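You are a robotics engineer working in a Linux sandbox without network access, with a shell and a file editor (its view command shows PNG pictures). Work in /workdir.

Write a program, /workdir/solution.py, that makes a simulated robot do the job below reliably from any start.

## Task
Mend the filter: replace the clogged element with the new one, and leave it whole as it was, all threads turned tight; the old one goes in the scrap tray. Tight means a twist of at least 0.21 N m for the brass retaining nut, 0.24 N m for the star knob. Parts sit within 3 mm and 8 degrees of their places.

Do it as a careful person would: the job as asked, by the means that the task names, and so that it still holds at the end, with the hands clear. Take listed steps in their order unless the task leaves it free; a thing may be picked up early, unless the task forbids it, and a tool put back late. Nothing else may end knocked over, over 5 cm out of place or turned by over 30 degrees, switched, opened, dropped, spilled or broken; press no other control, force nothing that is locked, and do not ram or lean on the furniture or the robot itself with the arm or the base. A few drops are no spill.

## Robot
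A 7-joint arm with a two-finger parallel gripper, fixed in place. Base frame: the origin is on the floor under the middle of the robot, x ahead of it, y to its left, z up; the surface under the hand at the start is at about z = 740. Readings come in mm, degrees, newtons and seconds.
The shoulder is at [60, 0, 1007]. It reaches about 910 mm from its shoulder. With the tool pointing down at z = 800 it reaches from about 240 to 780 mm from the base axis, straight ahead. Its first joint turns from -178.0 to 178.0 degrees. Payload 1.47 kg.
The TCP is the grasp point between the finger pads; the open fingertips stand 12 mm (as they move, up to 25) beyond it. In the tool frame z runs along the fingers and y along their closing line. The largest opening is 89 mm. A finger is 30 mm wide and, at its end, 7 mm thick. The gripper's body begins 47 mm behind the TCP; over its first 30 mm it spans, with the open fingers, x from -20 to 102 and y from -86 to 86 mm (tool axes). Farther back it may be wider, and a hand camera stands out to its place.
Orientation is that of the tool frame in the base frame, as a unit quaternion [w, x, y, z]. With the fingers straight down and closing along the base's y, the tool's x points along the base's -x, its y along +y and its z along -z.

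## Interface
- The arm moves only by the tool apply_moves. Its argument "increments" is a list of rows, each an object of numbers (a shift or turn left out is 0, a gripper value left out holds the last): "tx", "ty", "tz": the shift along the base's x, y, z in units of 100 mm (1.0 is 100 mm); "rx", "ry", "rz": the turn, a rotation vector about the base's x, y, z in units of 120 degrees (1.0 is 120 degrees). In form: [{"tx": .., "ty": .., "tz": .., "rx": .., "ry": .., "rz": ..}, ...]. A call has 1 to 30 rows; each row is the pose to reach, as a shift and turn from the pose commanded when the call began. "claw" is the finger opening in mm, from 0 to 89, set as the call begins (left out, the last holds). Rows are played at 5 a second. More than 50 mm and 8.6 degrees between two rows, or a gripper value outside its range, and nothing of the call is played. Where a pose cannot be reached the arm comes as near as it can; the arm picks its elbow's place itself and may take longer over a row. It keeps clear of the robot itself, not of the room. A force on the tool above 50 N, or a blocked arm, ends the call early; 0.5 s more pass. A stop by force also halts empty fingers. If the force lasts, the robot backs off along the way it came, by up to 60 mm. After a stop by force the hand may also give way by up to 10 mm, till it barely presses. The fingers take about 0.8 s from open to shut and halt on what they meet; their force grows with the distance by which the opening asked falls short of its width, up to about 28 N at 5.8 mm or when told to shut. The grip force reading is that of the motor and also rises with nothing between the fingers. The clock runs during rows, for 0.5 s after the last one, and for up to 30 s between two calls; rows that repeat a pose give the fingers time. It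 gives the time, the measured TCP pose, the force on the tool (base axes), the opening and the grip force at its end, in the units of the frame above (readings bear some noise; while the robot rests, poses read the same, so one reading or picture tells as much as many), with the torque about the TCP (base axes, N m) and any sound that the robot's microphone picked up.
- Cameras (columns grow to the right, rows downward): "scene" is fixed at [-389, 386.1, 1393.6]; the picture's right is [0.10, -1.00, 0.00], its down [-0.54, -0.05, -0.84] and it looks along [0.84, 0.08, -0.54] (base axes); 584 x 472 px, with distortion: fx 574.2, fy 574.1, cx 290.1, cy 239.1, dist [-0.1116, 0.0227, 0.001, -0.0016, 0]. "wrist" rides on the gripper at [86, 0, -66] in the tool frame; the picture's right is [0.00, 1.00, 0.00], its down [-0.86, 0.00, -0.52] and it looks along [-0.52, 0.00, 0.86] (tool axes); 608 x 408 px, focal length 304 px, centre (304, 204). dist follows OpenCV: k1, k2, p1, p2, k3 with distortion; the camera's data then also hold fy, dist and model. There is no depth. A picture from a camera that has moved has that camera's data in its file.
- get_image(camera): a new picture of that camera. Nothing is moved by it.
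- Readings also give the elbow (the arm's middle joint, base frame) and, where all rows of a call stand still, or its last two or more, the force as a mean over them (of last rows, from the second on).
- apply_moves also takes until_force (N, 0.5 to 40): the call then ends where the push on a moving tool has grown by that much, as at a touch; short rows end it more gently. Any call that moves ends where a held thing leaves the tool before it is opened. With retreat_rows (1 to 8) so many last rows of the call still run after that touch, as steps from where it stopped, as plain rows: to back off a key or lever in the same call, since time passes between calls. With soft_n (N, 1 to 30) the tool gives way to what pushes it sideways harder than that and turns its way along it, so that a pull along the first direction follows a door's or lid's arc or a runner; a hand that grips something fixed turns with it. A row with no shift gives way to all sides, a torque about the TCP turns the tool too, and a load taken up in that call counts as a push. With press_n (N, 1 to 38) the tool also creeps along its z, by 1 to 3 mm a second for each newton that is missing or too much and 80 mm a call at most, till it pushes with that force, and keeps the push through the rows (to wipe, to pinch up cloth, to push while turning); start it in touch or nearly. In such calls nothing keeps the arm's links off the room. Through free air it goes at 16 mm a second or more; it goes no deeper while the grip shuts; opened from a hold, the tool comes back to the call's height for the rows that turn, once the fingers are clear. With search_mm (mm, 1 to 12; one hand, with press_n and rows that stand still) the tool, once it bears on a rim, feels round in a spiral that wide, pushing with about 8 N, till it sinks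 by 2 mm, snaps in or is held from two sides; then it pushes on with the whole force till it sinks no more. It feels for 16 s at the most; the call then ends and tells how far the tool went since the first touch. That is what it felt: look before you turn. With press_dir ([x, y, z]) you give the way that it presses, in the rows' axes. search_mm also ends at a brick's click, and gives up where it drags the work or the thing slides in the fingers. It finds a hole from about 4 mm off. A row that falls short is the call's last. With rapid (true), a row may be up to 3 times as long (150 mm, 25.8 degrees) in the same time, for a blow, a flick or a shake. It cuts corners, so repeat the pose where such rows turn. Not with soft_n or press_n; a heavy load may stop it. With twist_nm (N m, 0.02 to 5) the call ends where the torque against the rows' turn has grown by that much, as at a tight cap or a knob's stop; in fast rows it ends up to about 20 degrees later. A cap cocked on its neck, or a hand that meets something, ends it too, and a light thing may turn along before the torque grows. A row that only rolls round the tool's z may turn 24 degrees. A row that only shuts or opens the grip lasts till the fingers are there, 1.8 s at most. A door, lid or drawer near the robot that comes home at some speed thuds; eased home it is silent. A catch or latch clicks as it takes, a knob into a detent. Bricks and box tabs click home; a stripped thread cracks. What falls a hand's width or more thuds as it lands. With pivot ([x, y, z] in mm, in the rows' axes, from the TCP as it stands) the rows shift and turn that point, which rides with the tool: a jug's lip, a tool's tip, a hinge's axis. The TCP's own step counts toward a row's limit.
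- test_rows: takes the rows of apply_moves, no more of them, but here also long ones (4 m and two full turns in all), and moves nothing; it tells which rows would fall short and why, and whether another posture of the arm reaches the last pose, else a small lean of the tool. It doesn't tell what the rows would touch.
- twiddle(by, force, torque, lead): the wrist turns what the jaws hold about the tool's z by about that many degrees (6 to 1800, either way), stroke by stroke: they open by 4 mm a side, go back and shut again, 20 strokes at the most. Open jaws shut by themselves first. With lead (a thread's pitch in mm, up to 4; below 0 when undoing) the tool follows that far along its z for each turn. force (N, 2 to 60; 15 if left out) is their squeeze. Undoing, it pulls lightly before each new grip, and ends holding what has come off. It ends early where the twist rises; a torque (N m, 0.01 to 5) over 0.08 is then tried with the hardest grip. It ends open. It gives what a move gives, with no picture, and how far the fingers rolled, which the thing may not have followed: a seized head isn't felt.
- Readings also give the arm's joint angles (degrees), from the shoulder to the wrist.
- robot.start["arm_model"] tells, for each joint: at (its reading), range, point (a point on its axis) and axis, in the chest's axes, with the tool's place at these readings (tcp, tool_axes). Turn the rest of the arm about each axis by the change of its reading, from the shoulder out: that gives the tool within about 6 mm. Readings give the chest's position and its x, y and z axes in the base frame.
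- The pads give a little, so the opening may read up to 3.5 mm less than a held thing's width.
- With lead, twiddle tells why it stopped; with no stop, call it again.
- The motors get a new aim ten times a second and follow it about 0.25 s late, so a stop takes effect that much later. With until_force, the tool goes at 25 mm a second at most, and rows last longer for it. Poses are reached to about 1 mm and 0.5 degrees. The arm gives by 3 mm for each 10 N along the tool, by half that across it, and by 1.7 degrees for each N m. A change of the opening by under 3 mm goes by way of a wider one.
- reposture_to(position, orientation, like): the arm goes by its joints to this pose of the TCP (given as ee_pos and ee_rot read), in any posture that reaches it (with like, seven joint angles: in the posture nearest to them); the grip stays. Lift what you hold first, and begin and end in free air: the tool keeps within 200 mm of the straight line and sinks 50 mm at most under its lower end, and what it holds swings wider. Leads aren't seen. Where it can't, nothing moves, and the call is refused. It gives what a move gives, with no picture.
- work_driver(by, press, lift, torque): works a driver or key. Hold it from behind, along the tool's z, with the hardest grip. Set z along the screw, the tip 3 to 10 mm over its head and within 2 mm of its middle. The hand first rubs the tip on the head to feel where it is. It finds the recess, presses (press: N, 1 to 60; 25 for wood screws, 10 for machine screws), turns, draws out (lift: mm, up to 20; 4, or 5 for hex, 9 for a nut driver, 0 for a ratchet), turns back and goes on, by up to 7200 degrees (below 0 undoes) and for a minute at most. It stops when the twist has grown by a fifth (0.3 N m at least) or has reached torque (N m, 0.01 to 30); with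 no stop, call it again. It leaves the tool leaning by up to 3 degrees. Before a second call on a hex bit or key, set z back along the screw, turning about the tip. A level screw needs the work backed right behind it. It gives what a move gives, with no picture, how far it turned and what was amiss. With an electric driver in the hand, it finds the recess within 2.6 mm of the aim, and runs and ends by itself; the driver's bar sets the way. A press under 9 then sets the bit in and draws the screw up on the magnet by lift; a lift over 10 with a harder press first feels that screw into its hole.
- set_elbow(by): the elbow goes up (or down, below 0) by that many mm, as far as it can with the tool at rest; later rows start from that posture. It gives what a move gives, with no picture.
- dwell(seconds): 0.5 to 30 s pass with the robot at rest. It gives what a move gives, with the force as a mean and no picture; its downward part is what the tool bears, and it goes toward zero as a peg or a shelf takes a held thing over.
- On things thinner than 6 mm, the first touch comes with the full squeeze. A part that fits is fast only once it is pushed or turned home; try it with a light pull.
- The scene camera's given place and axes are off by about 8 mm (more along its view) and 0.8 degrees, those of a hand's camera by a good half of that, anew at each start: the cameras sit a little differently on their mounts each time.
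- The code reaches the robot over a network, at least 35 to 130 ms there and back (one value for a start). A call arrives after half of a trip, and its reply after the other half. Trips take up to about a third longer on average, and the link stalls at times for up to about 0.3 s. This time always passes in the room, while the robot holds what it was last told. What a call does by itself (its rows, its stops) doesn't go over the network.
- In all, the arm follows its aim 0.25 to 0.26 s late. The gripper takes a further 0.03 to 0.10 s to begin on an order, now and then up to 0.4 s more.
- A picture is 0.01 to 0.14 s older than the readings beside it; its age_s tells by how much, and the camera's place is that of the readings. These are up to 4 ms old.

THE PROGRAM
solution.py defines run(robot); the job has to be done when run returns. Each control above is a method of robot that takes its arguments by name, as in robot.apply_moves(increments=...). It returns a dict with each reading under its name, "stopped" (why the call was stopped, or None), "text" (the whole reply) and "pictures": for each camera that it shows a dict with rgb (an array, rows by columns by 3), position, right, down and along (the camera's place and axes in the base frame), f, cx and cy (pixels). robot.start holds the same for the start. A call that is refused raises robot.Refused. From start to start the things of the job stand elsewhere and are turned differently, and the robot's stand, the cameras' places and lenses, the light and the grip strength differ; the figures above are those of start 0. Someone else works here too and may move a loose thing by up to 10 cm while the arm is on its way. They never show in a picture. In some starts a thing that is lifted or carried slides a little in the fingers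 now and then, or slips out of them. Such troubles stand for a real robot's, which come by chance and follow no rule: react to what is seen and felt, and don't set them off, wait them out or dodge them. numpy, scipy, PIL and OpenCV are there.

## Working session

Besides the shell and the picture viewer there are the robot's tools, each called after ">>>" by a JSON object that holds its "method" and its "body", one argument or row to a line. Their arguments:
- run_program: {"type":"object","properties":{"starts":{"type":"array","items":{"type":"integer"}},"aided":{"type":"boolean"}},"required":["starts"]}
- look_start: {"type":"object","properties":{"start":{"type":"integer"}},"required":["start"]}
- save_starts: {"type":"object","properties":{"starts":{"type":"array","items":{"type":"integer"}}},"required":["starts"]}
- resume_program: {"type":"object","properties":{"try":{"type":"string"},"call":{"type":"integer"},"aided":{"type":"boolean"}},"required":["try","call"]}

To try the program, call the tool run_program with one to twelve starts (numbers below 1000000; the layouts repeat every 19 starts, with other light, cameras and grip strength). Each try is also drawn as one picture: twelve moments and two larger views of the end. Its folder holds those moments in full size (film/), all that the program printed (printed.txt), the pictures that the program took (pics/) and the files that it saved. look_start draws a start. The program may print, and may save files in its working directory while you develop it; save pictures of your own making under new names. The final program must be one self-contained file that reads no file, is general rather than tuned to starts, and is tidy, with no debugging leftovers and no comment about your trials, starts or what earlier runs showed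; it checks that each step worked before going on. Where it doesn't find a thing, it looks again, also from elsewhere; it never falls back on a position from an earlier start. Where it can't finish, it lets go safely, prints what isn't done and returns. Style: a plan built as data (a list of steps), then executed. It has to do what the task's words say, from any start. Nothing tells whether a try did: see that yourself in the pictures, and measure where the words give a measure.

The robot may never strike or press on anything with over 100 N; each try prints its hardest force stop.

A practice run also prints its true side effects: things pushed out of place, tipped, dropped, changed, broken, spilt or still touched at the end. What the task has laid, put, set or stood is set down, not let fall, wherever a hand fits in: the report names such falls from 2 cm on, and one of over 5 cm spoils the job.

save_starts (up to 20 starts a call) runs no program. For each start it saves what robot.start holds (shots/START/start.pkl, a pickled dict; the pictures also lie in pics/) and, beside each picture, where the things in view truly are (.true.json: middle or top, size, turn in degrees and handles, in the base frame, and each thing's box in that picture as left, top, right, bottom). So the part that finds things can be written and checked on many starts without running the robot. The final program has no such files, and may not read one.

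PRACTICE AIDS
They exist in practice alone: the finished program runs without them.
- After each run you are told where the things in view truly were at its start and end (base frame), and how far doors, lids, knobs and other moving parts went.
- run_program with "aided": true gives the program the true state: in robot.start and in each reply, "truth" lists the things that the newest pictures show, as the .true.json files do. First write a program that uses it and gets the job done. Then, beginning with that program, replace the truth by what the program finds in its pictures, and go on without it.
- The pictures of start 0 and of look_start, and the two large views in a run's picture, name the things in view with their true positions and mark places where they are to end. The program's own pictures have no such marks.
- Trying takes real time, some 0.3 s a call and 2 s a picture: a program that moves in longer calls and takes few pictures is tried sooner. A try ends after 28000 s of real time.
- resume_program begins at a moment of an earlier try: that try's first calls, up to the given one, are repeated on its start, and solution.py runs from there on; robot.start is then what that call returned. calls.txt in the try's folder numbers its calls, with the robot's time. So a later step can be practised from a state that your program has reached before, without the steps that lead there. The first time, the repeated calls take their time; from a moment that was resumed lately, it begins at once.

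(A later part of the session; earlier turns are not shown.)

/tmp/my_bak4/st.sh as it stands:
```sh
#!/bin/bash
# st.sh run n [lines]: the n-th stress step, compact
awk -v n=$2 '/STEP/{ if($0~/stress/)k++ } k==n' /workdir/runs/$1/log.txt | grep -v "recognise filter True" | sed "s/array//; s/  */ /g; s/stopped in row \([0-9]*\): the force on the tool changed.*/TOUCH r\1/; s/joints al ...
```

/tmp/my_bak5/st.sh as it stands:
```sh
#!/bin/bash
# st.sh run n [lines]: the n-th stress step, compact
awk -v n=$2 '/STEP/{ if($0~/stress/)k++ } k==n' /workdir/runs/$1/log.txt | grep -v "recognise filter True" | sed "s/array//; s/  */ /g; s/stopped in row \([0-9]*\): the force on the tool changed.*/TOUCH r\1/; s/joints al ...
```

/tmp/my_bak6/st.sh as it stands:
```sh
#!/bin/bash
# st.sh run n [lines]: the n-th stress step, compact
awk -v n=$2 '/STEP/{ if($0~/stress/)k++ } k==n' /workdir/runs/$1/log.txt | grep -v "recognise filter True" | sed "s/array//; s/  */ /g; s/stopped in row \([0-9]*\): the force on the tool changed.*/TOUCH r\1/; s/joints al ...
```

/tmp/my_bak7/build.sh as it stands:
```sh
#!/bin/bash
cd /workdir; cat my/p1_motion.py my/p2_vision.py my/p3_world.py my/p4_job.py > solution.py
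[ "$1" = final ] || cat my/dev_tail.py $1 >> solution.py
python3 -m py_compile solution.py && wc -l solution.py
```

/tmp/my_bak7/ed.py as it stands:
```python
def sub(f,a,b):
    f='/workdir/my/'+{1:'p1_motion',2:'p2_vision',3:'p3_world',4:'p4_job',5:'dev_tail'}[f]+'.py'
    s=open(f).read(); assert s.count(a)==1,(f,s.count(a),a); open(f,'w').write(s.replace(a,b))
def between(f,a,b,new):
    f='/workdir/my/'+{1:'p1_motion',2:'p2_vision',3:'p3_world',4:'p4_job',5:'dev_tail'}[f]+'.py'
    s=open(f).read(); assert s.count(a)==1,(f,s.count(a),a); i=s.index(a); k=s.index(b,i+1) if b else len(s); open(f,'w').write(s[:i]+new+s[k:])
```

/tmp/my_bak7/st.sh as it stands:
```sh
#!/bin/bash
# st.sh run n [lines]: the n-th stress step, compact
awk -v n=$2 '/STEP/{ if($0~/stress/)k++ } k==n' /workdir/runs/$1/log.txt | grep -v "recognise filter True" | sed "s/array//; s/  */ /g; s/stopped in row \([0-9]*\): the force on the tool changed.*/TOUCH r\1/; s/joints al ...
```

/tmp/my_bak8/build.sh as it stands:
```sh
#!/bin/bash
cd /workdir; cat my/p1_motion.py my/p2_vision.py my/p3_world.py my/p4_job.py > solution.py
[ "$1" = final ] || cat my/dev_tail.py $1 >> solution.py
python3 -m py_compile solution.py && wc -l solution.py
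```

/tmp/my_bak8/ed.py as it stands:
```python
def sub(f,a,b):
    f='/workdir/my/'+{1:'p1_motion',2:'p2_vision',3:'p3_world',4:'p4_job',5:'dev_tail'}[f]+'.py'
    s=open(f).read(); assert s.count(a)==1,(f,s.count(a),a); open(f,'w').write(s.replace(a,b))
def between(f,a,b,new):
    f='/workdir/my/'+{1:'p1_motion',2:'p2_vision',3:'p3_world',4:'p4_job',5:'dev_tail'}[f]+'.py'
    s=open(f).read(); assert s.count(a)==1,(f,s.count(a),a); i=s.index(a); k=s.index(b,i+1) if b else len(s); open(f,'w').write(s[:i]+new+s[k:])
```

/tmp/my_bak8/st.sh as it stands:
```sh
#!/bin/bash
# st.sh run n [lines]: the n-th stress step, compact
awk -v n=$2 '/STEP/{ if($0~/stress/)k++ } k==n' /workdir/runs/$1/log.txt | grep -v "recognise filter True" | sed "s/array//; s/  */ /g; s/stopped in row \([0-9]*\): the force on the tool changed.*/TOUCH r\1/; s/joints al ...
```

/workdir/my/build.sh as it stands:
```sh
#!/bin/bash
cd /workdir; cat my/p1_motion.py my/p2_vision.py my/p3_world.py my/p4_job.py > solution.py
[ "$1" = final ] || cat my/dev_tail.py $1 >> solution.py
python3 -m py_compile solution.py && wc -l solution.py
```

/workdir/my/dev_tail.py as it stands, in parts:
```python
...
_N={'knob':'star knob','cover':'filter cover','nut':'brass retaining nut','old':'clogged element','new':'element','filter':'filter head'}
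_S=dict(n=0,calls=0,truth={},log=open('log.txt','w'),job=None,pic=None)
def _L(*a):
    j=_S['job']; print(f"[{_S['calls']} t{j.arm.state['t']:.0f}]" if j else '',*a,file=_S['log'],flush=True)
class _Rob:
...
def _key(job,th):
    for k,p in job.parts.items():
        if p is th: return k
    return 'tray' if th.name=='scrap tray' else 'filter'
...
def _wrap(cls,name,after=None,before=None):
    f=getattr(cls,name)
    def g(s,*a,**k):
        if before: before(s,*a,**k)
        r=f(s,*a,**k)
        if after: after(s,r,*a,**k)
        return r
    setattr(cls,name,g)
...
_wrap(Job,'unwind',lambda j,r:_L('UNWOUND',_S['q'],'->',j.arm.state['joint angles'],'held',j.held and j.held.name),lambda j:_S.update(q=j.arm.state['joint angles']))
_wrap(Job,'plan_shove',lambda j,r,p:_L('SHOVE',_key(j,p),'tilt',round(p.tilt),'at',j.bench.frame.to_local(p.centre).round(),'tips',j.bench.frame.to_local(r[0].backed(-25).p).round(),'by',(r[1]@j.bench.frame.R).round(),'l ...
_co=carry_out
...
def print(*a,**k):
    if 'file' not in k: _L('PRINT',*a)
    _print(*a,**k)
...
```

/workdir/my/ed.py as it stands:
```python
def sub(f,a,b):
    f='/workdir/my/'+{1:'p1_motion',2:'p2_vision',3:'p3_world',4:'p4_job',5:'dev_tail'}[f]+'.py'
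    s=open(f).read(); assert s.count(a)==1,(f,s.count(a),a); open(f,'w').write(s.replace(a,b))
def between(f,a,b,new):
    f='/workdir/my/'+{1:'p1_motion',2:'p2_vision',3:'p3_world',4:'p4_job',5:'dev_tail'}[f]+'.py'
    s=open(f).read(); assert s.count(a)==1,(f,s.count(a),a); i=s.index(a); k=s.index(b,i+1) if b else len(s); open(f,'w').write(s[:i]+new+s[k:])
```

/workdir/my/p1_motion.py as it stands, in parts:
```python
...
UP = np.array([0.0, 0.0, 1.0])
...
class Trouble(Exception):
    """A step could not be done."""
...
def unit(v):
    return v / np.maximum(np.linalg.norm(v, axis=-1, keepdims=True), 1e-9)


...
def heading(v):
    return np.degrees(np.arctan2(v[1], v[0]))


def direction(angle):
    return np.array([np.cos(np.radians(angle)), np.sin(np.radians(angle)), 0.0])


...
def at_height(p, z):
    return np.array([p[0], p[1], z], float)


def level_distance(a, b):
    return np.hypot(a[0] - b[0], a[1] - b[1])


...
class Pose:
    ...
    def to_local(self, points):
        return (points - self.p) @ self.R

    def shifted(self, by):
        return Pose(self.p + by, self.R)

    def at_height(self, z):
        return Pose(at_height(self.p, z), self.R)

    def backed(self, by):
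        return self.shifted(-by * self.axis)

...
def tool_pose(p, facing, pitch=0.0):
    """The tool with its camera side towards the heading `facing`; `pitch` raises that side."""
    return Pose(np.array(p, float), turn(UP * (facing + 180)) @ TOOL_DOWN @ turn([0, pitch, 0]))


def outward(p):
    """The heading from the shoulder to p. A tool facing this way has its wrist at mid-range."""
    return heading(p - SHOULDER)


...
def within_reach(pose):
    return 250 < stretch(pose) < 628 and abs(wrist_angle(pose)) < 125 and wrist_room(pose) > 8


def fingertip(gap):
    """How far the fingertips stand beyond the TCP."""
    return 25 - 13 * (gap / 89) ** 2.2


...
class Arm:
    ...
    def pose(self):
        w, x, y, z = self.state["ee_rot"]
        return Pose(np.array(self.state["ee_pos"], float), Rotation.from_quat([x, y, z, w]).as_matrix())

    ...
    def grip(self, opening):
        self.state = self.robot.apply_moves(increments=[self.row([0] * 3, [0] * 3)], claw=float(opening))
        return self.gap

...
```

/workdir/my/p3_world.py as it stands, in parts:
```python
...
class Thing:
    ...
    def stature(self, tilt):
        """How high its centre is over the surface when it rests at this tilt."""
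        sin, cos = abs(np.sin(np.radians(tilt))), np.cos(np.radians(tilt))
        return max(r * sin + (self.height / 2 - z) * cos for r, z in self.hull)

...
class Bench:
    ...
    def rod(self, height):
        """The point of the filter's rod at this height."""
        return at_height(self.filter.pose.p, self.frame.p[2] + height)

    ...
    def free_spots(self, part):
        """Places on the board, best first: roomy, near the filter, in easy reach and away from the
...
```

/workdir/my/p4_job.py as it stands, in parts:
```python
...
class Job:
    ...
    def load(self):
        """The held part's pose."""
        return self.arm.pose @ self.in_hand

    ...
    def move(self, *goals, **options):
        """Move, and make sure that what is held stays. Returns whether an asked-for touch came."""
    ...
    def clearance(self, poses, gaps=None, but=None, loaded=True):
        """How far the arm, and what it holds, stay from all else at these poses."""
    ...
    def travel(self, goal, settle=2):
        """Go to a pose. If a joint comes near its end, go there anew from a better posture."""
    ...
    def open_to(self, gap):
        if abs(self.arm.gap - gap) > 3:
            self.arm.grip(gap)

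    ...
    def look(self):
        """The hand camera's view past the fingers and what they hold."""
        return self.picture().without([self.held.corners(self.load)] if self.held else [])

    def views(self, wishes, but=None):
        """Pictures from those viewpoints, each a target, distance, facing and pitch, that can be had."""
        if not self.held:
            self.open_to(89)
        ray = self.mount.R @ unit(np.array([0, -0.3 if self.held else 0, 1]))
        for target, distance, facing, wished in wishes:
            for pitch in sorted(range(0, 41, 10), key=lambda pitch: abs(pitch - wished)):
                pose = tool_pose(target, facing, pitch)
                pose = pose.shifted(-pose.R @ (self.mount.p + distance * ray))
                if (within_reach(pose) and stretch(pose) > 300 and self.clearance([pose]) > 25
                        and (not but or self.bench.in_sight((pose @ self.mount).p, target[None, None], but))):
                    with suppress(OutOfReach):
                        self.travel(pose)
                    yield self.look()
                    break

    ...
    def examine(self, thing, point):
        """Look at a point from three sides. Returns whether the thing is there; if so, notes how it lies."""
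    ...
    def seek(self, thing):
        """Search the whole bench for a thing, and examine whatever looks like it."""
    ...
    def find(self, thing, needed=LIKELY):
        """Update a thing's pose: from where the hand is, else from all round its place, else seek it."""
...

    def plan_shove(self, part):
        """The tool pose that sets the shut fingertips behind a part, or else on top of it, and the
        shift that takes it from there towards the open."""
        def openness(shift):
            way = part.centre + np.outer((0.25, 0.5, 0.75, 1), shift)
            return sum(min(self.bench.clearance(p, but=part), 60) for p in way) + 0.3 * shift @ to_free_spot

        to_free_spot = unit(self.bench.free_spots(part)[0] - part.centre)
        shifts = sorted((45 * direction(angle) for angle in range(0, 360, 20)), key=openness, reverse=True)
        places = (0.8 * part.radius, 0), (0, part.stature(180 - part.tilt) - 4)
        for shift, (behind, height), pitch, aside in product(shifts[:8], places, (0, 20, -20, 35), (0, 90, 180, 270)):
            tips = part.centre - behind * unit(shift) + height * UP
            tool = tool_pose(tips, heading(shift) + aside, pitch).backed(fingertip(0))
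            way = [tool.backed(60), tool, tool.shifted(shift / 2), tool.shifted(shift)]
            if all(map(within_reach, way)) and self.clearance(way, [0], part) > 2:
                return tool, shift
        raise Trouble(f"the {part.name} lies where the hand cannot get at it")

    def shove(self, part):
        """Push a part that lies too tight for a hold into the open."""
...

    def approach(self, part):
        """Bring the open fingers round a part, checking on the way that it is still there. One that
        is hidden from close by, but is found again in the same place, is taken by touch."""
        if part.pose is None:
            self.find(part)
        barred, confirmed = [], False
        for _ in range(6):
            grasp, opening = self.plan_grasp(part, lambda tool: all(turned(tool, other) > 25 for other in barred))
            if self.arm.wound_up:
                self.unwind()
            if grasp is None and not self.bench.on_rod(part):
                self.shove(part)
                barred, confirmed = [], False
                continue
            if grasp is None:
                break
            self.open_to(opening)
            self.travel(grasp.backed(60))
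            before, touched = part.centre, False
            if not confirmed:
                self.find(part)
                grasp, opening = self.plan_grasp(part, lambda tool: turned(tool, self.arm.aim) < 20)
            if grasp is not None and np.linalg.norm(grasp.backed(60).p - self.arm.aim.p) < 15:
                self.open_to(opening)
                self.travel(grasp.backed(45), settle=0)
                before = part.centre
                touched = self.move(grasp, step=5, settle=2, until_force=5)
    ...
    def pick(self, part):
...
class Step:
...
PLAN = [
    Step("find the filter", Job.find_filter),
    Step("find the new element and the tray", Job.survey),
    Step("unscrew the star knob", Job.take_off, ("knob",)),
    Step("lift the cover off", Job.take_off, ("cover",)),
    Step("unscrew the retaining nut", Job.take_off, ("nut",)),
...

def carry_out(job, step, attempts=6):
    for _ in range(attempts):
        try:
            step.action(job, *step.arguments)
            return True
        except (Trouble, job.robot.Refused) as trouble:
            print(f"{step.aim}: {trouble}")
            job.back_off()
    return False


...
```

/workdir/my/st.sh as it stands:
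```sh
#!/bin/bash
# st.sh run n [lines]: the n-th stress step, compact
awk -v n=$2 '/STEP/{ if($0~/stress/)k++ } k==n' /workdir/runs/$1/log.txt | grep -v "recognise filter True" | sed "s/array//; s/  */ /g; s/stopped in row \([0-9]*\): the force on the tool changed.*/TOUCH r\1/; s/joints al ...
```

```bash
cd /workdir; cat > my/t35.py <<'E'
import pickle,glob,sys,numpy as np
for run in sys.argv[1:]:
    last={}
    for f in sorted(glob.glob(f'runs/{run}/v*.pkl')):
        d=pickle.load(open(f,'rb'))
        for k in ('filter head','scrap tray'):
            t=d['truth'].get(k)
            if t:
                c=np.array([*t['centre'],t.get('yaw',0)])
                if k in last and abs(c-last[k][0]).max()>1.5: print(run,k,last[k][1],'->',f[-8:-4],d['call'],d['who'],last[k][0],c)
                last[k]=(c,f[-8:-4]+f" {d['call']}")
E
python3 my/t35.py 031_start1013 031_start1008 031_start2009 031_start2008 031_start2010 031_start2003; my/st.sh 031_start2003 1 90 170 | tail -75
```

```text
031_start1013 filter head v057 297 -> v058 309 views/look [240. 453. 829. -45.] [237. 460. 829. -46.]
031_start1008 filter head v032 206 -> v033 221 inspect [440. 200. 829. -90.] [439. 199. 829. -86.]
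031_start2009 filter head v030 202 -> v031 208 seek/look [205. 558. 829. -45.] [204. 555. 829. -45.]
031_start2009 filter head v132 573 -> v133 581 views/look [204. 555. 829. -45.] [212. 541. 829. -43.]
[218] ==== STEP stress nut
[218] grasp nut [211.9 671.7 786.9] wrist 0 lean 0 play 18
[221] v36 rec nut True (0.88, 0) err [-0.1 0. 0.9] tilt 0.0/0 [-125. 85.6 0. ] 
[221] grasp nut [211.9 672. 786.9] wrist 0 lean 0 play 18
[224] v37 rec nut True (0.92, 0) err [-0.2 -0. 0.9] tilt 0.0/0 [-125.1 85.5 0. ] 
[228] v38 inspect nut 0.96 [ 0.6, -0. , 28.4]), 0.2 -> [ 0.4 0.1 28.5] 0.3 err [0.2 0.1 0.4] tilt 0.4/0 gap 30.7
[230] OVER ROD nut 0
[231]  {} [226.8, 643.9, 893.6] F [-0.8, 0.1, -1.0] T -0.01 gap 30.7 | None | out of reach, approached as far as the arm can: row 14 (row 14: the arm is stretched; short 
[233] CALL reposture_to [240.3, 524.2, 1120.1] F [0.0, -0.7, -1.1] T -0.01 gap 30.7 | None | 
[233] UNWOUND [77.5, 67.5, -10.0, 22.5, 8.9, 100.3, -1.8] -> [71.7, 7.5, -0.7, 85.5, -0.1, 77.0, -0.1] held retaining nut
[234]  {} [230.0, 647.4, 888.8] F [-0.8, -0.2, -0.4] T 0.0 gap 30.7 | None | out of reach, approached as far as the arm can: row 9 (row 9: the arm is stretched; short by 
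[234] PRINT stress nut: the arm falls short of its goal
[236]  {uf: 15} [229.6, 646.0, 899.1] F [-0.7, 0.2, -0.4] T 0.0 gap 30.7 | None | out of reach, approached as far as the arm can: row 3 (row 3: the arm is stretched; shor
[237]  {uf: 3} [229.8, 646.2, 793.9] F [0.5, 0.2, 0.7] T 0.03 gap 30.7 | TOUCH r28
[240] v40 guess1 nut 0.94 [(0.94, 0), (0.48, 90), (0.49, 180), (0.0, 0)] err [0.8 0.6 0.9] tilt 0.0/0 [-92. 76. 8.]
[247] v43 guess3 nut 0.85 [(0.85, 0), (0.31, 90), (0.45, 180)] err [0.4 0. 0.9] tilt 0.0/0 [-92. 75. 8.]
[247] grasp nut [228.4 641. 786.9] wrist 0 lean 0 play 18
[250] v44 rec nut True (0.9, 0) err [0.5 0.4 0.9] tilt 0.0/0 [-91.7 75.6 0. ] 
[250] grasp nut [228.5 641.4 786.9] wrist 0 lean 0 play 18
[253] v45 rec nut True (0.89, 0) err [0.4 0.4 0.9] tilt 0.0/0 [-91.8 75.5 0. ] 
[256]  {} [231.4, 625.4, 944.8] F [0.2, -0.4, 0.8] T 0.02 gap 0.2 | stopped in row 10: the held thing left the tool; the commanded pose is now the measured one | 
[256] PRINT stress nut: the retaining nut slipped out of the fingers
[260] v46 guess1 nut 0.47 [(0.47, 0), (0.22, 90), (0.34, 180), (0.0, 0)] err [1.5 0.7 0.9] tilt 0.0/180 [-149. 50. 8.]
[267] v49 guess3 nut 0.66 [(0.59, 0), (0.37, 90), (0.66, 180)] err [ 0.3 -0.4 0.9] tilt 180.0/180 [-149. 49. 8.]
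[267] grasp nut [177.2 661.3 789.9] wrist -91 lean 145 play 18
[271] v50 rec nut False (0.11, 180) err [ 0.3 -0.4 0.9] tilt 180.0/180 [-148.7 48.9 17. ] 
[278] v53 guess3 nut 0.64 [(0.56, 0), (0.38, 90), (0.64, 180)] err [ 0.5 -0.4 0.9] tilt 180.0/180 [-148. 49. 8.]
[278] grasp nut [163.6 663.5 789.7] wrist 91 lean 155 play 18
[278] grasp nut [177.4 661.2 789.9] wrist -91 lean 145 play 18
[285] PRINT stress nut: the retaining nut slipped out of the fingers
[286]  {} [177.5, 660.8, 814.7] F [0.2, -0.2, 0.0] T -0.01 gap 0.1 | stopped in row 1: the held thing left the tool; the commanded pose is now the measured one | 
[289] v54 guess1 nut 0.28 [(0.2, 0), (0.28, 90), (0.23, 180), (0.0, 0)] err [-135.7 89. -9.6] tilt 90.0/180 [-307. 17. -2.]
[292] v55 guess1 nut 0.69 [(0.69, 0), (0.5, 90), (0.53, 180), (0.0, 0)] err [ 2. -0.8 0.9] tilt 0.0/180 [-146. 50. 8.]
[298] v58 guess3 nut 0.66 [(0.59, 0), (0.37, 90), (0.66, 180)] err [-0.2 0.1 0.9] tilt 180.0/180 [-148. 49. 8.]
[298] grasp nut [177.7 660.8 789.9] wrist -91 lean 145 play 18
[302] v59 rec nut False (0.11, 180) err [-0.2 0.1 0.9] tilt 180.0/180 [-147.9 48.9 17. ] 
[309] v62 guess3 nut 0.65 [(0.55, 0), (0.38, 90), (0.65, 180)] err [-0.1 -0. 0.9] tilt 180.0/180 [-148. 49. 8.]
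[309] grasp nut [166.6 663.4 788.7] wrist 105 lean 165 play 18
[309] grasp nut [177.9 660.6 789.9] wrist -91 lean 145 play 18
[316] rest [-225. 20. 0.] 45 180
[317]  {} [89.1, 690.4, 835.8] F [-0.1, 0.8, -0.1] T -0.04 gap 0.0 | stopped in row 23: the held thing left the tool; the commanded pose is now the measured one | 
[317] PRINT stress nut: the retaining nut slipped out of the fingers
[321] v63 guess1 nut 0.49 [(0.49, 0), (0.24, 90), (0.47, 180), (0.0, 0)] err [-0.3 -0.1 0.9] tilt 0.0/180 [-205. 20. 8.]
[328] v66 guess3 nut 0.58 [(0.46, 0), (0.33, 90), (0.58, 180), (0.51, 15), (0.33, 94), (0.46, 150)] err [-0.2 0.1 0.9] tilt 180.0/180 [-205. 20. 8.]
[328] grasp nut [ 97.9 676.8 786.8] wrist 61 lean 120 play 18
[331] v67 rec nut True (0.73, 180) err [-0.4 -0.1 0.9] tilt 180.0/180 [-205.3 19.8 17. ] 
[331] grasp nut [ 97.7 676.6 786.8] wrist 61 lean 120 play 18
[334] v68 rec nut True (0.73, 180) err [-0.1 -0. 0.9] tilt 180.0/180 [-205.2 20.1 17. ] 
[336] rest [100. -90. 0.] -60 90
[339] v69 inspect nut 0.88 [-3.5, 0. , 16.6]), 120.1 -> [-4.7 0. 17. ] 120.2 err [ 0.3 -0.6 0.1] tilt 90.0/90 gap 31.9
[339] rest [100. -90. 0.] -60 90
[341]  {uf: 3} [236.2, 406.3, 787.0] F [-0.4, 0.4, 0.3] T -0.01 gap 31.9 | TOUCH r5
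[351] v72 guess3 nut 0.75 [(0.26, 0), (0.75, 90), (0.22, 180), (0.75, 90), (0.49, 90)] err [-0.2 -0.1 0.4] tilt 90.0/90 [ 99. -92. 16.]
[352] RELEASE ([248.0, 389.0, 774.0], 90) ([246.0, 388.0, 774.0], 90)
[352] grasp nut [258.9 368.9 786.8] wrist -63 lean 30 play 18
[355] v73 rec nut True (0.83, 90) err [0.2 0. 0.4] tilt 90.0/90 [ 91.1 -90. 16. ] 
[355] grasp nut [258.7 368.7 786.8] wrist -61 lean 30 play 18
[358] v74 rec nut True (0.86, 90) err [-0.1 -0.2 0.4] tilt 90.0/90 [ 91. -90.6 16. ] 
[360] rest [-100. 86. 0.] -105 0
[363] v75 inspect nut 0.81 [ 5.1, 0. , 33.6]), 29.8 -> [ 4.3 0.1 33.8] 29.8 err [0.1 0.3 0.3] tilt 0.2/2 gap 31.1
[363] rest [-100. 86. 0.] -105 0
[365]  {uf: 3} [216.5, 654.6, 790.1] F [-0.1, 0.8, 0.0] T 0.01 gap 31.1 | TOUCH r5
[375] v78 guess3 nut 0.86 [(0.86, 0), (0.39, 90), (0.4, 180)] err [-0.3 0. 0.9] tilt 0.0/0 [-100. 85. 8.]
[376] RELEASE ([230.0, 654.0, 767.0], 2) ([230.0, 654.0, 766.0], 0)
[376] grasp nut [229.7 654. 786.9] wrist 0 lean 0 play 18
[379] v79 rec nut True (0.88, 0) err [-0.3 0.3 0.9] tilt 0.0/0 [-99.9 85.6 0. ] 
[379] grasp nut [229.7 654.3 786.9] wrist 0 lean 0 play 18
[382] v80 rec nut True (0.9, 0) err [-0.1 0.4 0.9] tilt 0.0/0 [-99.9 85.7 0. ] 
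[384] PRINT stress nut: the retaining nut slipped out of the fingers
[385]  {} [229.1, 653.9, 811.5] F [0.8, -0.5, 0.6] T 0.03 gap 0.0 | stopped in row 1: the held thing left the tool; the commanded pose is now the measured one | 
[389] PRINT [('nut', False, 360)]
```

```bash
cd /workdir; show(){ awk -v a=$2 -v b=$3 '{n=substr($1,2)+0} n>=a&&n<=b' runs/$1/log.txt | sed "s/stopped in row \([0-9]*\): the force on the tool changed.*/TOUCH r\1/; s/joints allow.*//; s/  */ /g" | cut -c1-200; }; show 031_start1008 200 222; echo; show 031_start2009 565 590; python3 - <<'E'
import pickle,numpy as np
for r,t0,t1 in (('031_start1013',578,612),('031_start2009',1015,1050)):
    tr=pickle.load(open(f'runs/{r}/trace.pkl','rb'))
    print(r)
    for x in tr:
        if t0<x[0]<t1: print(round(x[0]),x[2],x[4],x[6],x[8],{k:v for k,v in x[1].items() if k in('claw','until_force')},(x[9] or '')[:30])
E
```

```text
[200 t353] v30 guess3 nut 0.78 [(0.13, 0), (0.26, 90), (0.11, 180), (0.76, 0), (0.76, 0), (0.78, 0)] err [ 0.1 -0.2 0.7] tilt 0.0/0 [ 0. 0. 112.]
[200 t353] grasp nut [440.1 199.8 889.7] wrist -63 lean 0 play 18
[203 t368] v31 recognise nut True (0.78, 0) err [ 0. -0.5 -0.4] tilt 0.0/0 [ 0.7 -0. 102. ] (filter 0.94 at [0.2 0.1] e0.2)
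[203 t368] grasp nut [440. 199.5 888.6] wrist -63 lean 0 play 18
[206 t372] v32 recognise nut True (0.76, 0) err [-0. -0.4 -0.3] tilt 0.0/0 [ 0.5 -0. 102.1] (filter 0.95 at [0.2 0.2] e0.2)
[211 t381] stroke nut 216 {} False h 103.0 F [-2.4 -2. -0.1] T -0.07 gap 31.4
[212 t381] CALL apply_moves {'until_force': 5} [439.5, 199.5, 888.2] F [-2.7, -1.1, -0.1] T 0.0 gap 31.4 | TOUCH r3
[217 t390] stroke nut 216 {} False h 103.0 F [-3.2 -1.4 2.6] T 0.01 gap 31.5
[219 t394] rest [-125. 20. 0.] 0 0
[221 t399] v33 inspect nut 0.96 was (array([-0.1, -0. , 26. ]), 0.2) now [-0.1 -0. 28. ] 0.2 err [-0.4 -0.8 -0.5] tilt 0.1/0 gap 31.5
[221 t399] rest [-125. 20. 0.] 0 0

[566 t1040] v130 recognise nut True (0.84, 90) err [0.5 0.6 0.1] tilt 90.0/90 [116.9 -90.7 16. ] 
[566 t1040] grasp nut [249.5 392.3 786.5] wrist -77 lean 30 play 18
[569 t1044] v131 recognise nut True (0.85, 90) err [0.6 0.3 0.1] tilt 90.0/90 [117.2 -91.1 16. ] 
[571 t1046] rest [ 75. 108. 0.] -90 0
[573 t1052] v132 inspect nut 0.78 was (array([ 4.7, 0. , 32.9]), 29.9) now [-2.5 -0. 46. ] 42.2 err [12.2 -6.1 -7.6] tilt 12.3/1 gap 31.0
[573 t1052] rest [100. 130. 0.] -90 0
[575 t1056] CALL apply_moves {'until_force': 3} [305.1, 597.3, 787.7] F [0.1, -0.7, -0.1] T 0.02 gap 31.0 | TOUCH r7
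[585 t1073] v135 guess3 nut 0.91 [(0.91, 0), (0.34, 90), (0.31, 180)] err [-0.2 -0.4 0.6] tilt 0.0/0 [ 63. 104. 8.]
[586 t1073] RELEASE ([321.0, 590.0, 768.0], 12) ([323.0, 589.0, 766.0], 0)
[586 t1073] grasp nut [322.8 588.6 786.6] wrist 0 lean 0 play 18
[589 t1082] v136 recognise nut True (0.91, 0) err [ 0. -0.4 0.6] tilt 0.0/0 [ 63. 104. 0.] 
[589 t1082] grasp nut [323. 588.6 786.6] wrist 0 lean 0 play 18
031_start1013
589 [239.0, 452.1, 1121.0] [0.3, -0.3, 0.2] 88.1 [164.8, 23.9, -112.6, 100.3, 25.2, 79.8, -18.7] {} 
592 [239.9, 452.7, 1120.6] [-0.4, 0.5, 0.6] 88.1 [73.6, -5.9, -4.9, 101.0, -0.5, 75.1, 0.4] {} 
594 [240.1, 452.7, 1120.3] [0.2, -0.1, -0.3] 0.0 [73.6, -5.9, -5.0, 101.0, -0.5, 75.1, 0.3] {'claw': 0.0} 
597 [334.0, 410.5, 840.0] [-0.6, -0.3, -0.1] 0.0 [60.2, 7.6, -1.5, 137.4, -74.1, 21.9, 106.2] {} 
601 [359.9, 420.3, 800.6] [-0.8, -0.3, 0.2] 0.0 [59.1, 17.1, -3.5, 131.3, -83.8, 19.0, 114.5] {'until_force': 3} stopped in row 18: the force o
604 [317.6, 405.1, 800.4] [1.4, -0.3, -0.2] 0.0 [61.6, 12.4, -1.6, 137.7, -85.5, 21.6, 119.7] {'until_force': 10} 
606 [287.7, 394.9, 850.2] [-0.1, 0.1, 0.3] 0.0 [62.8, 0.4, 1.6, 144.2, -70.9, 25.3, 107.7] {} 
608 [287.7, 391.6, 848.3] [0.7, -5.2, -0.8] 87.8 [62.5, 0.2, 1.4, 144.8, -72.0, 24.7, 108.3] {'claw': 89.0} 
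031_start2009
1016 [182.2, 444.2, 833.2] [0.4, 0.0, 0.1] 45.4 [65.0, 29.7, 28.1, 106.6, -42.8, 81.7, -28.9] {} 
1017 [182.4, 444.6, 833.1] [-1.4, -0.3, -0.1] 88.9 [65.0, 29.8, 28.1, 106.5, -42.9, 81.7, -28.9] {'claw': 89.0} 
1020 [223.9, 404.7, 863.9] [-0.7, -0.5, 0.3] 88.9 [33.7, 2.5, 34.5, 132.9, -2.1, 44.9, -97.6] {} 
1024 [230.0, 414.4, 863.5] [-0.4, -0.8, 0.3] 88.9 [37.5, 4.9, 30.4, 130.2, -3.5, 45.8, 3.1] {} 
1028 [239.2, 406.6, 863.5] [-0.7, -1.0, 0.8] 88.9 [40.9, 4.0, 25.5, 131.0, -2.5, 45.5, 100.9] {} 
1032 [239.2, 406.6, 863.5] [-0.1, 0.1, 0.5] 48.8 [40.9, 4.0, 25.5, 131.0, -2.5, 45.5, 100.9] {'claw': 49.0} 
1038 [287.2, 365.2, 820.6] [0.7, 0.0, 0.2] 48.8 [7.2, 24.0, 29.2, 127.1, 47.5, 61.7, -127.5] {} 
1040 [291.9, 361.7, 817.1] [0.0, 0.0, -0.3] 48.8 [3.7, 28.6, 30.3, 124.7, 46.8, 64.9, -143.1] {} 
1041 [280.9, 367.6, 809.7] [0.7, -0.9, 0.8] 48.8 [4.2, 28.5, 31.2, 126.9, 49.4, 62.0, -144.0] {} 
1044 [249.4, 392.7, 786.3] [0.7, -0.7, 0.0] 48.8 [9.2, 31.3, 31.7, 128.4, 54.0, 56.1, -146.3] {'until_force': 5} 
1045 [249.4, 392.7, 786.5] [0.3, 0.0, -0.1] 31.0 [9.2, 31.3, 31.7, 128.4, 54.0, 56.1, -146.3] {'claw': 0.0} 
1046 [249.6, 392.2, 811.1] [1.3, -0.5, -0.2] 31.0 [8.1, 27.0, 32.7, 129.3, 54.3, 58.7, -144.2] {'until_force': 12} 
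```

```bash
cd /workdir; python3 - <<'E'
exec(open('my/ed.py').read())
between(4,'    def plan_shove(self, part):','    def approach(self, part):','''    def plan_drag(self, part):
        """The tool pose that sets the shut fingertips on top of a part, and the shift from there
        towards the open."""
        def openness(shift):
            way = part.centre + np.outer((0.25, 0.5, 0.75, 1), shift)
            return sum(min(self.bench.clearance(p, but=part), 60) for p in way) + 0.3 * shift @ to_free_spot

        to_free_spot = unit(self.bench.free_spots(part)[0] - part.centre)
        shifts = sorted((44 * direction(angle) for angle in range(0, 360, 20)), key=openness, reverse=True)
        top = part.centre + UP * part.stature(180 - part.tilt)
        for shift, pitch, aside in product(shifts[:8], (0, 20, -20, 35), (0, 180, 90, 270)):
            tool = tool_pose(top - 4 * unit(shift) - 3 * UP, heading(shift) + aside, pitch).backed(fingertip(0))
            way = [tool.backed(60), tool, tool.shifted(shift / 2), tool.shifted(shift)]
            if all(map(within_reach, way)) and self.clearance(way, [0], part) > 2:
                return tool, shift
        raise Trouble(f"the {part.name} lies where the hand cannot get at it")

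    def drag_out(self, part):
        """Press lightly on a part that lies too tight for a hold, and draw it into the open."""
        tool, shift = self.plan_drag(part)
        self.open_to(0)
        self.travel(tool.backed(60))
        self.move(tool.backed(-8), step=3, until_force=3)
        self.move(self.arm.aim.shifted(shift), step=4, press_n=4)
        self.move(self.arm.aim.backed(60), step=20, settle=2)
        if not self.examine(part, part.centre + shift / 2):
            self.seek(part)

''')
sub(4,'self.shove(part)','self.drag_out(part)')
sub(5,"_wrap(Job,'plan_shove'","_wrap(Job,'plan_drag'")
sub(4,'''        if not self.held:
            self.open_to(89)
        ray =''','''        gap = self.arm.gap if self.held else 89
        ray =''')
sub(4,'''self.clearance([pose]) > 25''','''self.clearance([pose], [gap]) > 25''')
sub(4,'''                        self.travel(pose)
                    yield self.look()''','''                        self.travel(pose)
                        self.open_to(gap)
                    yield self.look()''')
sub(4,'''            self.open_to(opening)
            self.travel(grasp.backed(60))
''','''            self.open_to(min(opening, self.arm.gap))
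            self.travel(grasp.backed(60))
            self.open_to(opening)
''')
sub(4,'attempts=6','attempts=10')
E
cat > my/x_drag.py <<'E'

# ---- practice only: drop parts on purpose and drag them
_R=np.random.default_rng(); _D={}
def _tr(j,p): j.robot.get_image(camera='wrist'); t=_S['truth'].get(_N[_key(j,p)]); return t and (j.bench.frame.to_local(np.array(t['centre'])).round(),t['tilt'])
_wrap(Job,'drag_out',lambda j,r,p:_L('SHOVED',_D['pre2'],'->',_tr(j,p)),lambda j,p:_D.update(pre2=_tr(j,p)))
def _stress(j,name):
    p=j.parts[name]
    if _D.pop('drop',None):
        j.pick(p)
        spots=j.bench.free_spots(p); spot=spots[_R.integers(min(8,len(spots)))]
        aims=[j.bench.tray.pose.p,j.bench.rod(0)]+[q.pose.p for q in j.parts.values() if q.pose is not None and q is not p]
        to=unit(at_height(min(aims,key=lambda q:level_distance(q,spot)*_R.uniform(.6,1.4))-spot,0))
        for _ in range(50):
            g=tool_pose(spot+UP*(p.height+_R.uniform(50,90)),outward(spot)+_R.uniform(-90,90),_R.uniform(-30,40))
            if within_reach(g) and j.clearance([g,g.shifted(to*30)])>10: break
        j.travel(g)
        j.arm.move(g.shifted(to*_R.uniform(15,30)),step=40,claw=float(p.width+12)); j.arm.grip(0); _L('DROPPED',name)
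        j.move(settle=1)
    j.find(p); j.drag_out(p)
def run(robot):
    np.set_printoptions(legacy='1.25',suppress=True)
    j=Job(_Rob(robot)); res=[]
    for st in PLAN[:5]: 
        if not carry_out(j,st): return
    for name in ['nut','knob','nut','knob','nut','knob','new']:
        _L('==== STEP stress',name); _D['drop']=True; t0=j.arm.state['t']; ok=_co(j,Step('stress '+name,_stress,(name,)),4); res.append((name,ok,round(j.arm.state['t']-t0)))
    _pk.dump(_S.get('trace'),open('trace.pkl','wb')); print(res)
E
my/build.sh my/x_drag.py
```

```text
1810 solution.py
```

>>> {"method": "run_program", "body": {
  "starts": [1013,2005,2010,1008],
  "aided": true
}}

```text
start 1013: the program ran to its end; ended at 1455 s after 569 calls; force stops 0; side effects: none; picture: runs/032_start1013/film.png
truly, at the start (base frame, mm): element middle [279.0, 569.0, 786.0], turned -94.0 degrees; filter cover middle [240.0, 453.0, 835.0], turned -45.0 degrees; star knob middle [240.0, 453.0, 891.0], turned -45.0 degrees; scrap tray top [445.0, 382.0, 762.0], turned -45.0 degrees; scrap tray middle [445.0, 382.0, 773.0], turned -45.0 degrees; filter head middle [240.0, 453.0, 829.0], turned -45.0 degrees; filter kit board middle [255.0, 467.0, 749.0], turned -45.0 degrees
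truly, at the end (base frame, mm): element middle [263.0, 597.0, 786.0], turned -170.0 degrees; filter cover middle [370.0, 476.0, 803.0], turned -123.0 degrees; brass retaining nut middle [138.0, 570.0, 766.0], turned 0.0 degrees; star knob middle [49.0, 589.0, 769.0], turned -24.0 degrees; clogged element middle [240.0, 452.0, 824.0], turned -45.0 degrees; scrap tray top [446.0, 382.0, 762.0], turned -45.0 degrees; filter head middle [240.0, 452.0, 829.0], turned -45.0 degrees; filter kit board middle [254.0, 467.0, 749.0], turned -45.0 degrees; filter leaflet middle [474.0, 716.0, 873.0], turned -26.0 degrees; scrap tray middle [446.0, 382.0, 773.0], turned -45.0 degrees; knurled collet nut middle [42.0, 792.0, 752.0], turned 135.0 degrees; knurled collet nut middle [89.0, 839.0, 752.0], turned 135.0 degrees; knurled collet nut middle [136.0, 885.0, 752.0], turned 135.0 degrees; knurled collet nut middle [182.0, 932.0, 752.0], turned 135.0 degrees; white banded end mill middle [7.0, 854.0, 781.0], turned -45.0 degrees; yellow banded spot drill middle [41.0, 888.0, 781.0], turned -45.0 degrees
stress nut: the retaining nut slipped out of the fingers
stress knob: the star knob slipped out of the fingers
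stress nut: the retaining nut slipped out of the fingers
stress knob: the star knob slipped out of the fingers
stress knob: the star knob is nowhere to be seen
stress nut: the retaining nut slipped out of the fingers
stress knob: the star knob slipped out of the fingers
stress new: the new element slipped out of the fingers
[('nut', True, 73), ('knob', True, 81), ('nut', True, 86), ('knob', True, 596), ('nut', True, 88), ('knob', True, 98), ('new', True, 82)]

start 2005: the program ran to its end; ended at 1001 s after 468 calls; force stops 0; side effects: none; picture: runs/032_start2005/film.png
truly, at the start (base frame, mm): element middle [217.0, 804.0, 759.0], turned 131.0 degrees; filter cover middle [170.0, 523.0, 835.0], turned -45.0 degrees; star knob middle [170.0, 523.0, 891.0], turned -45.0 degrees; scrap tray top [375.0, 453.0, 762.0], turned -45.0 degrees; filter head middle [170.0, 523.0, 829.0], turned -45.0 degrees; filter kit board middle [184.0, 537.0, 749.0], turned -45.0 degrees
truly, at the end (base frame, mm): element middle [239.0, 410.0, 777.0], turned -75.0 degrees; filter cover middle [78.0, 643.0, 803.0], turned -92.0 degrees; brass retaining nut middle [218.0, 622.0, 766.0], turned -127.0 degrees; star knob middle [285.0, 548.0, 769.0], turned -127.0 degrees; clogged element middle [170.0, 523.0, 824.0], turned -45.0 degrees; scrap tray top [379.0, 458.0, 762.0], turned -49.0 degrees; filter head middle [170.0, 523.0, 829.0], turned -45.0 degrees; scrap tray middle [379.0, 458.0, 773.0], turned -49.0 degrees; filter kit board middle [184.0, 537.0, 749.0], turned -45.0 degrees; filter leaflet middle [439.0, 795.0, 873.0], turned -60.0 degrees
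stress nut: the retaining nut slipped out of the fingers
stress knob: the star knob slipped out of the fingers
stress nut: the retaining nut slipped out of the fingers
stress knob: the star knob slipped out of the fingers
stress nut: the retaining nut slipped out of the fingers
stress knob: the star knob slipped out of the fingers
stress new: the new element slipped out of the fingers
[('nut', True, 87), ('knob', True, 90), ('nut', True, 126), ('knob', True, 87), ('nut', True, 81), ('knob', True, 90), ('new', True, 91)]

start 2010: the program ran to its end; ended at 970 s after 455 calls; force stops 0; side effects: none; picture: runs/032_start2010/film.png
truly, at the start (base frame, mm): element middle [490.0, 386.0, 786.0], turned 99.0 degrees; filter cover middle [440.0, 250.0, 835.0], turned -90.0 degrees; star knob middle [440.0, 250.0, 891.0], turned -90.0 degrees; scrap tray top [535.0, 55.0, 762.0], turned -90.0 degrees; filter head middle [440.0, 250.0, 829.0], turned -90.0 degrees
truly, at the end (base frame, mm): element middle [470.0, 393.0, 786.0], turned 38.0 degrees; filter cover middle [549.0, 301.0, 803.0], turned -148.0 degrees; brass retaining nut middle [527.0, 173.0, 766.0], turned -64.0 degrees; star knob middle [451.0, 477.0, 769.0], turned -159.0 degrees; clogged element middle [440.0, 250.0, 824.0], turned -90.0 degrees; scrap tray top [535.0, 55.0, 762.0], turned -90.0 degrees; filter head middle [440.0, 250.0, 829.0], turned -90.0 degrees; filter kit board middle [460.0, 250.0, 749.0], turned -90.0 degrees; knurled collet nut middle [540.0, 630.0, 752.0], turned 90.0 degrees; knurled collet nut middle [606.0, 630.0, 752.0], turned 90.0 degrees; scrap tray middle [535.0, 55.0, 773.0], turned -90.0 degrees; white banded end mill middle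 [559.0, 699.0, 781.0], turned -90.0 degrees; yellow banded spot drill middle [607.0, 699.0, 781.0], turned -90.0 degrees; knurled collet nut middle [738.0, 630.0, 752.0], turned 90.0 degrees; filter leaflet middle [819.0, 155.0, 873.0], turned -109.0 degrees; yellow collet middle [559.0, 751.0, 760.0], turned -90.0 degrees
stress nut: the retaining nut slipped out of the fingers
stress knob: the star knob slipped out of the fingers
stress nut: the retaining nut slipped out of the fingers
stress knob: the star knob slipped out of the fingers
stress nut: the retaining nut slipped out of the fingers
stress knob: the star knob slipped out of the fingers
stress new: the new element slipped out of the fingers
[('nut', True, 77), ('knob', True, 86), ('nut', True, 87), ('knob', True, 93), ('nut', True, 90), ('knob', True, 87), ('new', True, 82)]

start 1008: the program ran to its end; ended at 1020 s after 495 calls; force stops 0; side effects: none; picture: runs/032_start1008/film.png
truly, at the start (base frame, mm): element middle [502.0, 439.0, 786.0], turned 24.0 degrees; filter cover middle [440.0, 200.0, 835.0], turned -90.0 degrees; star knob middle [440.0, 200.0, 891.0], turned -90.0 degrees; scrap tray top [535.0, 5.0, 762.0], turned -90.0 degrees; scrap tray middle [535.0, 5.0, 773.0], turned -90.0 degrees; filter head middle [440.0, 200.0, 829.0], turned -90.0 degrees
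truly, at the end (base frame, mm): element middle [498.0, 414.0, 786.0], turned 69.0 degrees; filter cover middle [570.0, 150.0, 803.0], turned -124.0 degrees; brass retaining nut middle [447.0, 297.0, 766.0], turned -20.0 degrees; star knob middle [547.0, 324.0, 772.0], turned 117.0 degrees; clogged element middle [440.0, 200.0, 824.0], turned -90.0 degrees; scrap tray top [535.0, 4.0, 762.0], turned -90.0 degrees; knurled collet nut middle [540.0, 580.0, 752.0], turned 90.0 degrees; filter head middle [440.0, 200.0, 829.0], turned -90.0 degrees; knurled collet nut middle [606.0, 580.0, 752.0], turned 90.0 degrees; filter kit board middle [460.0, 200.0, 749.0], turned -90.0 degrees; white banded end mill middle [559.0, 649.0, 781.0], turned -90.0 degrees; knurled collet nut middle [672.0, 580.0, 752.0], turned 90.0 degrees; yellow banded spot drill middle [607.0, 649.0, 781.0], turned -90.0 degrees; yellow collet middle [559.0, 701.0, 760.0], turned -90.0 degrees; knurled collet nut middle [738.0, 580.0, 752.0], turned 90.0 degrees; blue collet middle [607.0, 701.0, 760.0], turned -90.0 degrees
lift the cover off: the cover slipped out of the fingers
stress nut: the retaining nut slipped out of the fingers
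stress knob: the star knob slipped out of the fingers
stress nut: the retaining nut slipped out of the fingers
stress knob: the star knob slipped out of the fingers
stress nut: the retaining nut slipped out of the fingers
stress knob: the star knob slipped out of the fingers
stress new: the new element slipped out of the fingers
[('nut', True, 64), ('knob', True, 139), ('nut', True, 86), ('knob', True, 80), ('nut', True, 86), ('knob', True, 79), ('new', True, 78)]
```

```bash
cd /workdir; for r in runs/032_start*; do echo $r; grep "SHOVE\|press_n': 4" $r/log.txt | sed 's/  */ /g; s/\.0\b//g; s/array//g; s/| joints.*//; s/| None.*//; s/CALL apply_moves {.press_n.: 4}//' | paste - - - | sed 's/\[[0-9]* t[0-9]*\]//2g; s/SHOVED//' | cut -c1-260; done; python3 my/t35.py 032_start1013 032_start2005 032_start2010 032_start1008
```

```text
runs/032_start1008
[234 t436] SHOVE nut tilt 0 at [-126. 20. 8.] tips [-129. 18. 14.] by [38. 22. 0.] lean 0	  [479.7, 291.5, 796.1] F [0.3, -0.2, 0.2] T 0.02 gap 0.3 	  (([-126., 20., 8.]), 0) -> (([-126., 20., 8.]), 0)
[296 t571] SHOVE knob tilt 0 at [-111. 75. 12.] tips [-113. 72. 20.] by [15. 41. 0.] lean 0	  [552.6, 297.8, 804.8] F [0.2, -0.2, 0.1] T -0.06 gap 0 	  (([-111., 75., 11.]), 0) -> (([-109., 85., 14.]), 41)
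[333 t654] SHOVE nut tilt 180 at [-131. -44. 8.] tips [-130. -48. 14.] by [-15. 41. 0.] lean 0	  [433.6, 345.2, 794.3] F [0.1, 0.4, -0.6] T 0.01 gap 0 	  (([-131., -44., 8.]), 180) -> (([-131., -44., 8.]), 180)
[370 t738] SHOVE knob tilt 0 at [-125. 102. 12.] tips [-125. 98. 20.] by [-0. 44. 0.] lean 0	  [582, 325, 804.8] F [0.3, 0.3, -0.4] T -0.03 gap 0 	  (([-125., 102., 11.]), 0) -> (([-125., 112., 14.]), 41)
[407 t822] SHOVE nut tilt 180 at [-97. 7. 8.] tips [-94. 5. 14.] by [-38. 22. 0.] lean 0	  [467.5, 332.3, 793.1] F [-0.1, -0.1, -0.4] T 0.01 gap 0.1 	  (([-97., 7., 8.]), 180) -> (([-97., 7., 8.]), 180)
[444 t904] SHOVE knob tilt 40 at [-134. 91. 14.] tips [-135. 87. 31.] by [15. 41. 0.] lean 0	  [570, 319.8, 804.7] F [1.4, 0.1, 2.2] T 0.01 gap 0.2 	  (([-134., 91., 14.]), 41) -> (([-124., 107., 14.]), 41)
[481 t984] SHOVE new tilt 0 at [-215. 58. 28.] tips [-214. 62. 53.] by [-15. -41. 0.] lean 0	  [461.1, 429.4, 845.6] F [-0.6, 0, 5.2] T -0.02 gap 0.2 	  (([-215., 59., 28.]), 0) -> (([-214., 58., 28.]), 0)
runs/032_start1013
[216 t388] SHOVE nut tilt 180 at [-176. -32. 8.] tips [-178. -28. 14.] by [ 25. -36. 0.] lean 0	  [86.2, 514.9, 794.2] F [0, 0.7, 0.9] T 0.01 gap 0 	  (([-176., -32., 8.]), 180) -> (([-175., -33., 8.]), 180)
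[253 t464] SHOVE knob tilt 180 at [-122. 11. 11.] tips [-123. 7. 20.] by [ 4. 44. 0.] lean 0	  [191.7, 571, 804.4] F [-0.4, 0.3, 0.2] T 0.03 gap 0 	  (([-122., 10., 11.]), 180) -> (([-122., 12., 11.]), 180)
[290 t548] SHOVE nut tilt 64 at [-148. 8. 16.] tips [-144. 9. 31.] by [-44. -4. 0.] lean 0	  [110.8, 588.5, 811.2] F [0.5, 0.4, 0.2] T 0.01 gap 0.3 	  (([-148., 8., 16.]), 66) -> (([-179., 6., 8.]), 180)
[439 t1147] SHOVE knob tilt 90 at [194. 22. 17.] tips [195. 26. 31.] by [-19. -40. 0.] lean 0	  [355.1, 318.2, 813.9] F [0.4, -0.3, 0.6] T -0.01 gap 0.2 	  (([193., 22., 17.]), 90) -> (([191., -10., 11.]), 180)
[479 t1238] SHOVE nut tilt 90 at [-138. 27. 16.] tips [-134. 29. 29.] by [-40. -18. 0.] lean 0	  [123.9, 582.8, 807.1] F [0.1, -0.8, -0.2] T -0.01 gap 0 	  (([-138., 27., 16.]), 90) -> (([-155., 11., 8.]), 180)
[518 t1333] SHOVE knob tilt 180 at [-232. -38. 11.] tips [-236. -36. 20.] by [ 36. -25. 0.] lean 0	  [56.2, 549.5, 805.5] F [-0.1, 0.8, 0.8] T 0.06 gap 0 	  (([-232., -38., 11.]), 180) -> (([-232., -38., 11.]), 180)
[556 t1419] SHOVE new tilt 0 at [-85. 119. 28.] tips [-89. 120. 53.] by [ 42. -12. 0.] lean 0	  [284.5, 563.6, 845.4] F [0, 0, 5.2] T 0.02 gap 0 	  (([-85., 119., 28.]), 0) -> (([-86., 118., 28.]), 0)
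runs/032_start2005
[215 t385] SHOVE nut tilt 180 at [146. 21. 8.] tips [146. 25. 14.] by [ -4. -44. 0.] lean 0	  [256.5, 410.6, 789.1] F [0.3, -0.5, 0.3] T 0.03 gap 0 	  (([146., 21., 8.]), 180) -> (([146., 21., 8.]), 180)
[253 t481] SHOVE knob tilt 0 at [ 31. 101. 12.] tips [ 27. 100. 20.] by [44. 4. 0.] lean 0	  [293.3, 548.1, 805] F [0.3, 0, -0.4] T 0.03 gap 0 	  (([ 31., 101., 11.]), 0) -> (([ 42., 103., 14.]), 44)
[299 t610] SHOVE nut tilt 180 at [-71. 133. 8.] tips [-75. 134. 14.] by [ 42. -12. 0.] lean 0	  [232.6, 632.3, 794] F [0.3, 0.4, 1.7] T -0.02 gap 0 	  (([-71., 133., 8.]), 180) -> (([-71., 133., 8.]), 180)
[337 t694] SHOVE knob tilt 180 at [70. 89. 12.] tips [68. 86. 20.] by [19. 40. 0.] lean 0	  [320.3, 551.9, 804.6] F [0.1, 0.4, -0.7] T -0.01 gap 0.1 	  (([70., 89., 11.]), 180) -> (([69., 90., 11.]), 180)
[375 t778] SHOVE nut tilt 0 at [-35. 104. 8.] tips [-39. 102. 14.] by [40. 18. 0.] lean 0	  [254.5, 607.6, 795.9] F [-0.9, 0.1, 0.5] T -0.01 gap 0 	  (([-36., 103., 8.]), 0) -> (([-35., 104., 8.]), 0)
[414 t863] SHOVE knob tilt 180 at [65. 99. 12.] tips [62. 96. 20.] by [31. 31. 0.] lean 0	  [324.7, 547.4, 804.4] F [-0.7, 0, 0.1] T 0.02 gap 0 	  (([64., 99., 11.]), 180) -> (([64., 99., 11.]), 180)
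[452 t950] SHOVE new tilt 90 at [149. -42. 20.] tips [153. -44. 37.] by [-36. 25. 0.] lean 0	  [239.1, 427.3, 820.8] F [-0.1, -0.4, 2.2] T 0.01 gap 0.2 	  (([149., -43., 20.]), 90) -> (([129., -31., 19.]), 90)
runs/032_start2010
[216 t407] SHOVE nut tilt 180 at [122. 164. 8.] tips [124. 161. 14.] by [-28. 34. 0.] lean 0	  [635.1, 154.2, 788.3] F [-0.1, 0, 0.8] T 0 gap 0.1 	  (([122., 164., 9.]), 180) -> (([122., 164., 9.]), 180)
[254 t491] SHOVE knob tilt 180 at [100. 34. 12.] tips [101. 30. 20.] by [-15. 41. 0.] lean 0	  [511.6, 164.8, 805.9] F [-0.9, 0.6, -0.5] T -0.02 gap 0.1 	  (([100., 34., 12.]), 180) -> (([100., 32., 12.]), 180)
[291 t581] SHOVE nut tilt 180 at [ 85. 139. 8.] tips [ 86. 143. 14.] by [-15. -41. 0.] lean 0	  [541.8, 179.3, 794.4] F [-0.4, 0.4, 0.1] T -0.01 gap 0.1 	  (([ 85., 139., 9.]), 180) -> (([ 85., 139., 9.]), 180)
[329 t670] SHOVE knob tilt 180 at [-225. -13. 12.] tips [-225. -9. 20.] by [ -0. -44. 0.] lean 0	  [385.3, 474.1, 806.4] F [0.8, -0.2, -0.3] T 0 gap 0 	  (([-225., -14., 12.]), 180) -> (([-226., -13., 12.]), 180)
[367 t764] SHOVE nut tilt 180 at [78. 86. 8.] tips [78. 82. 14.] by [ 0. 44. 0.] lean 0	  [567.7, 172.3, 794.1] F [-0.1, -1, -0.3] T 0.01 gap 0 	  (([78., 86., 9.]), 180) -> (([78., 87., 9.]), 180)
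[405 t849] SHOVE knob tilt 180 at [-227. 13. 12.] tips [-227. 17. 20.] by [ -0. -44. 0.] lean 0	  [411.1, 477.3, 806.1] F [-0.1, 0.5, 0.6] T 0.01 gap 0 	  (([-227., 12., 12.]), 180) -> (([-227., 12., 12.]), 180)
[442 t934] SHOVE new tilt 0 at [-142. 32. 28.] tips [-146. 34. 53.] by [ 38. -22. 0.] lean 0	  [451.2, 359, 846.4] F [-1.3, 0.1, 5.7] T -0.01 gap 0 	  (([-143., 32., 29.]), 0) -> (([-143., 31., 29.]), 0)
032_start2005 scrap tray v049 277 -> v050 291 seek/look [376. 454. 773. -46.] [379. 458. 773. -49.]
```

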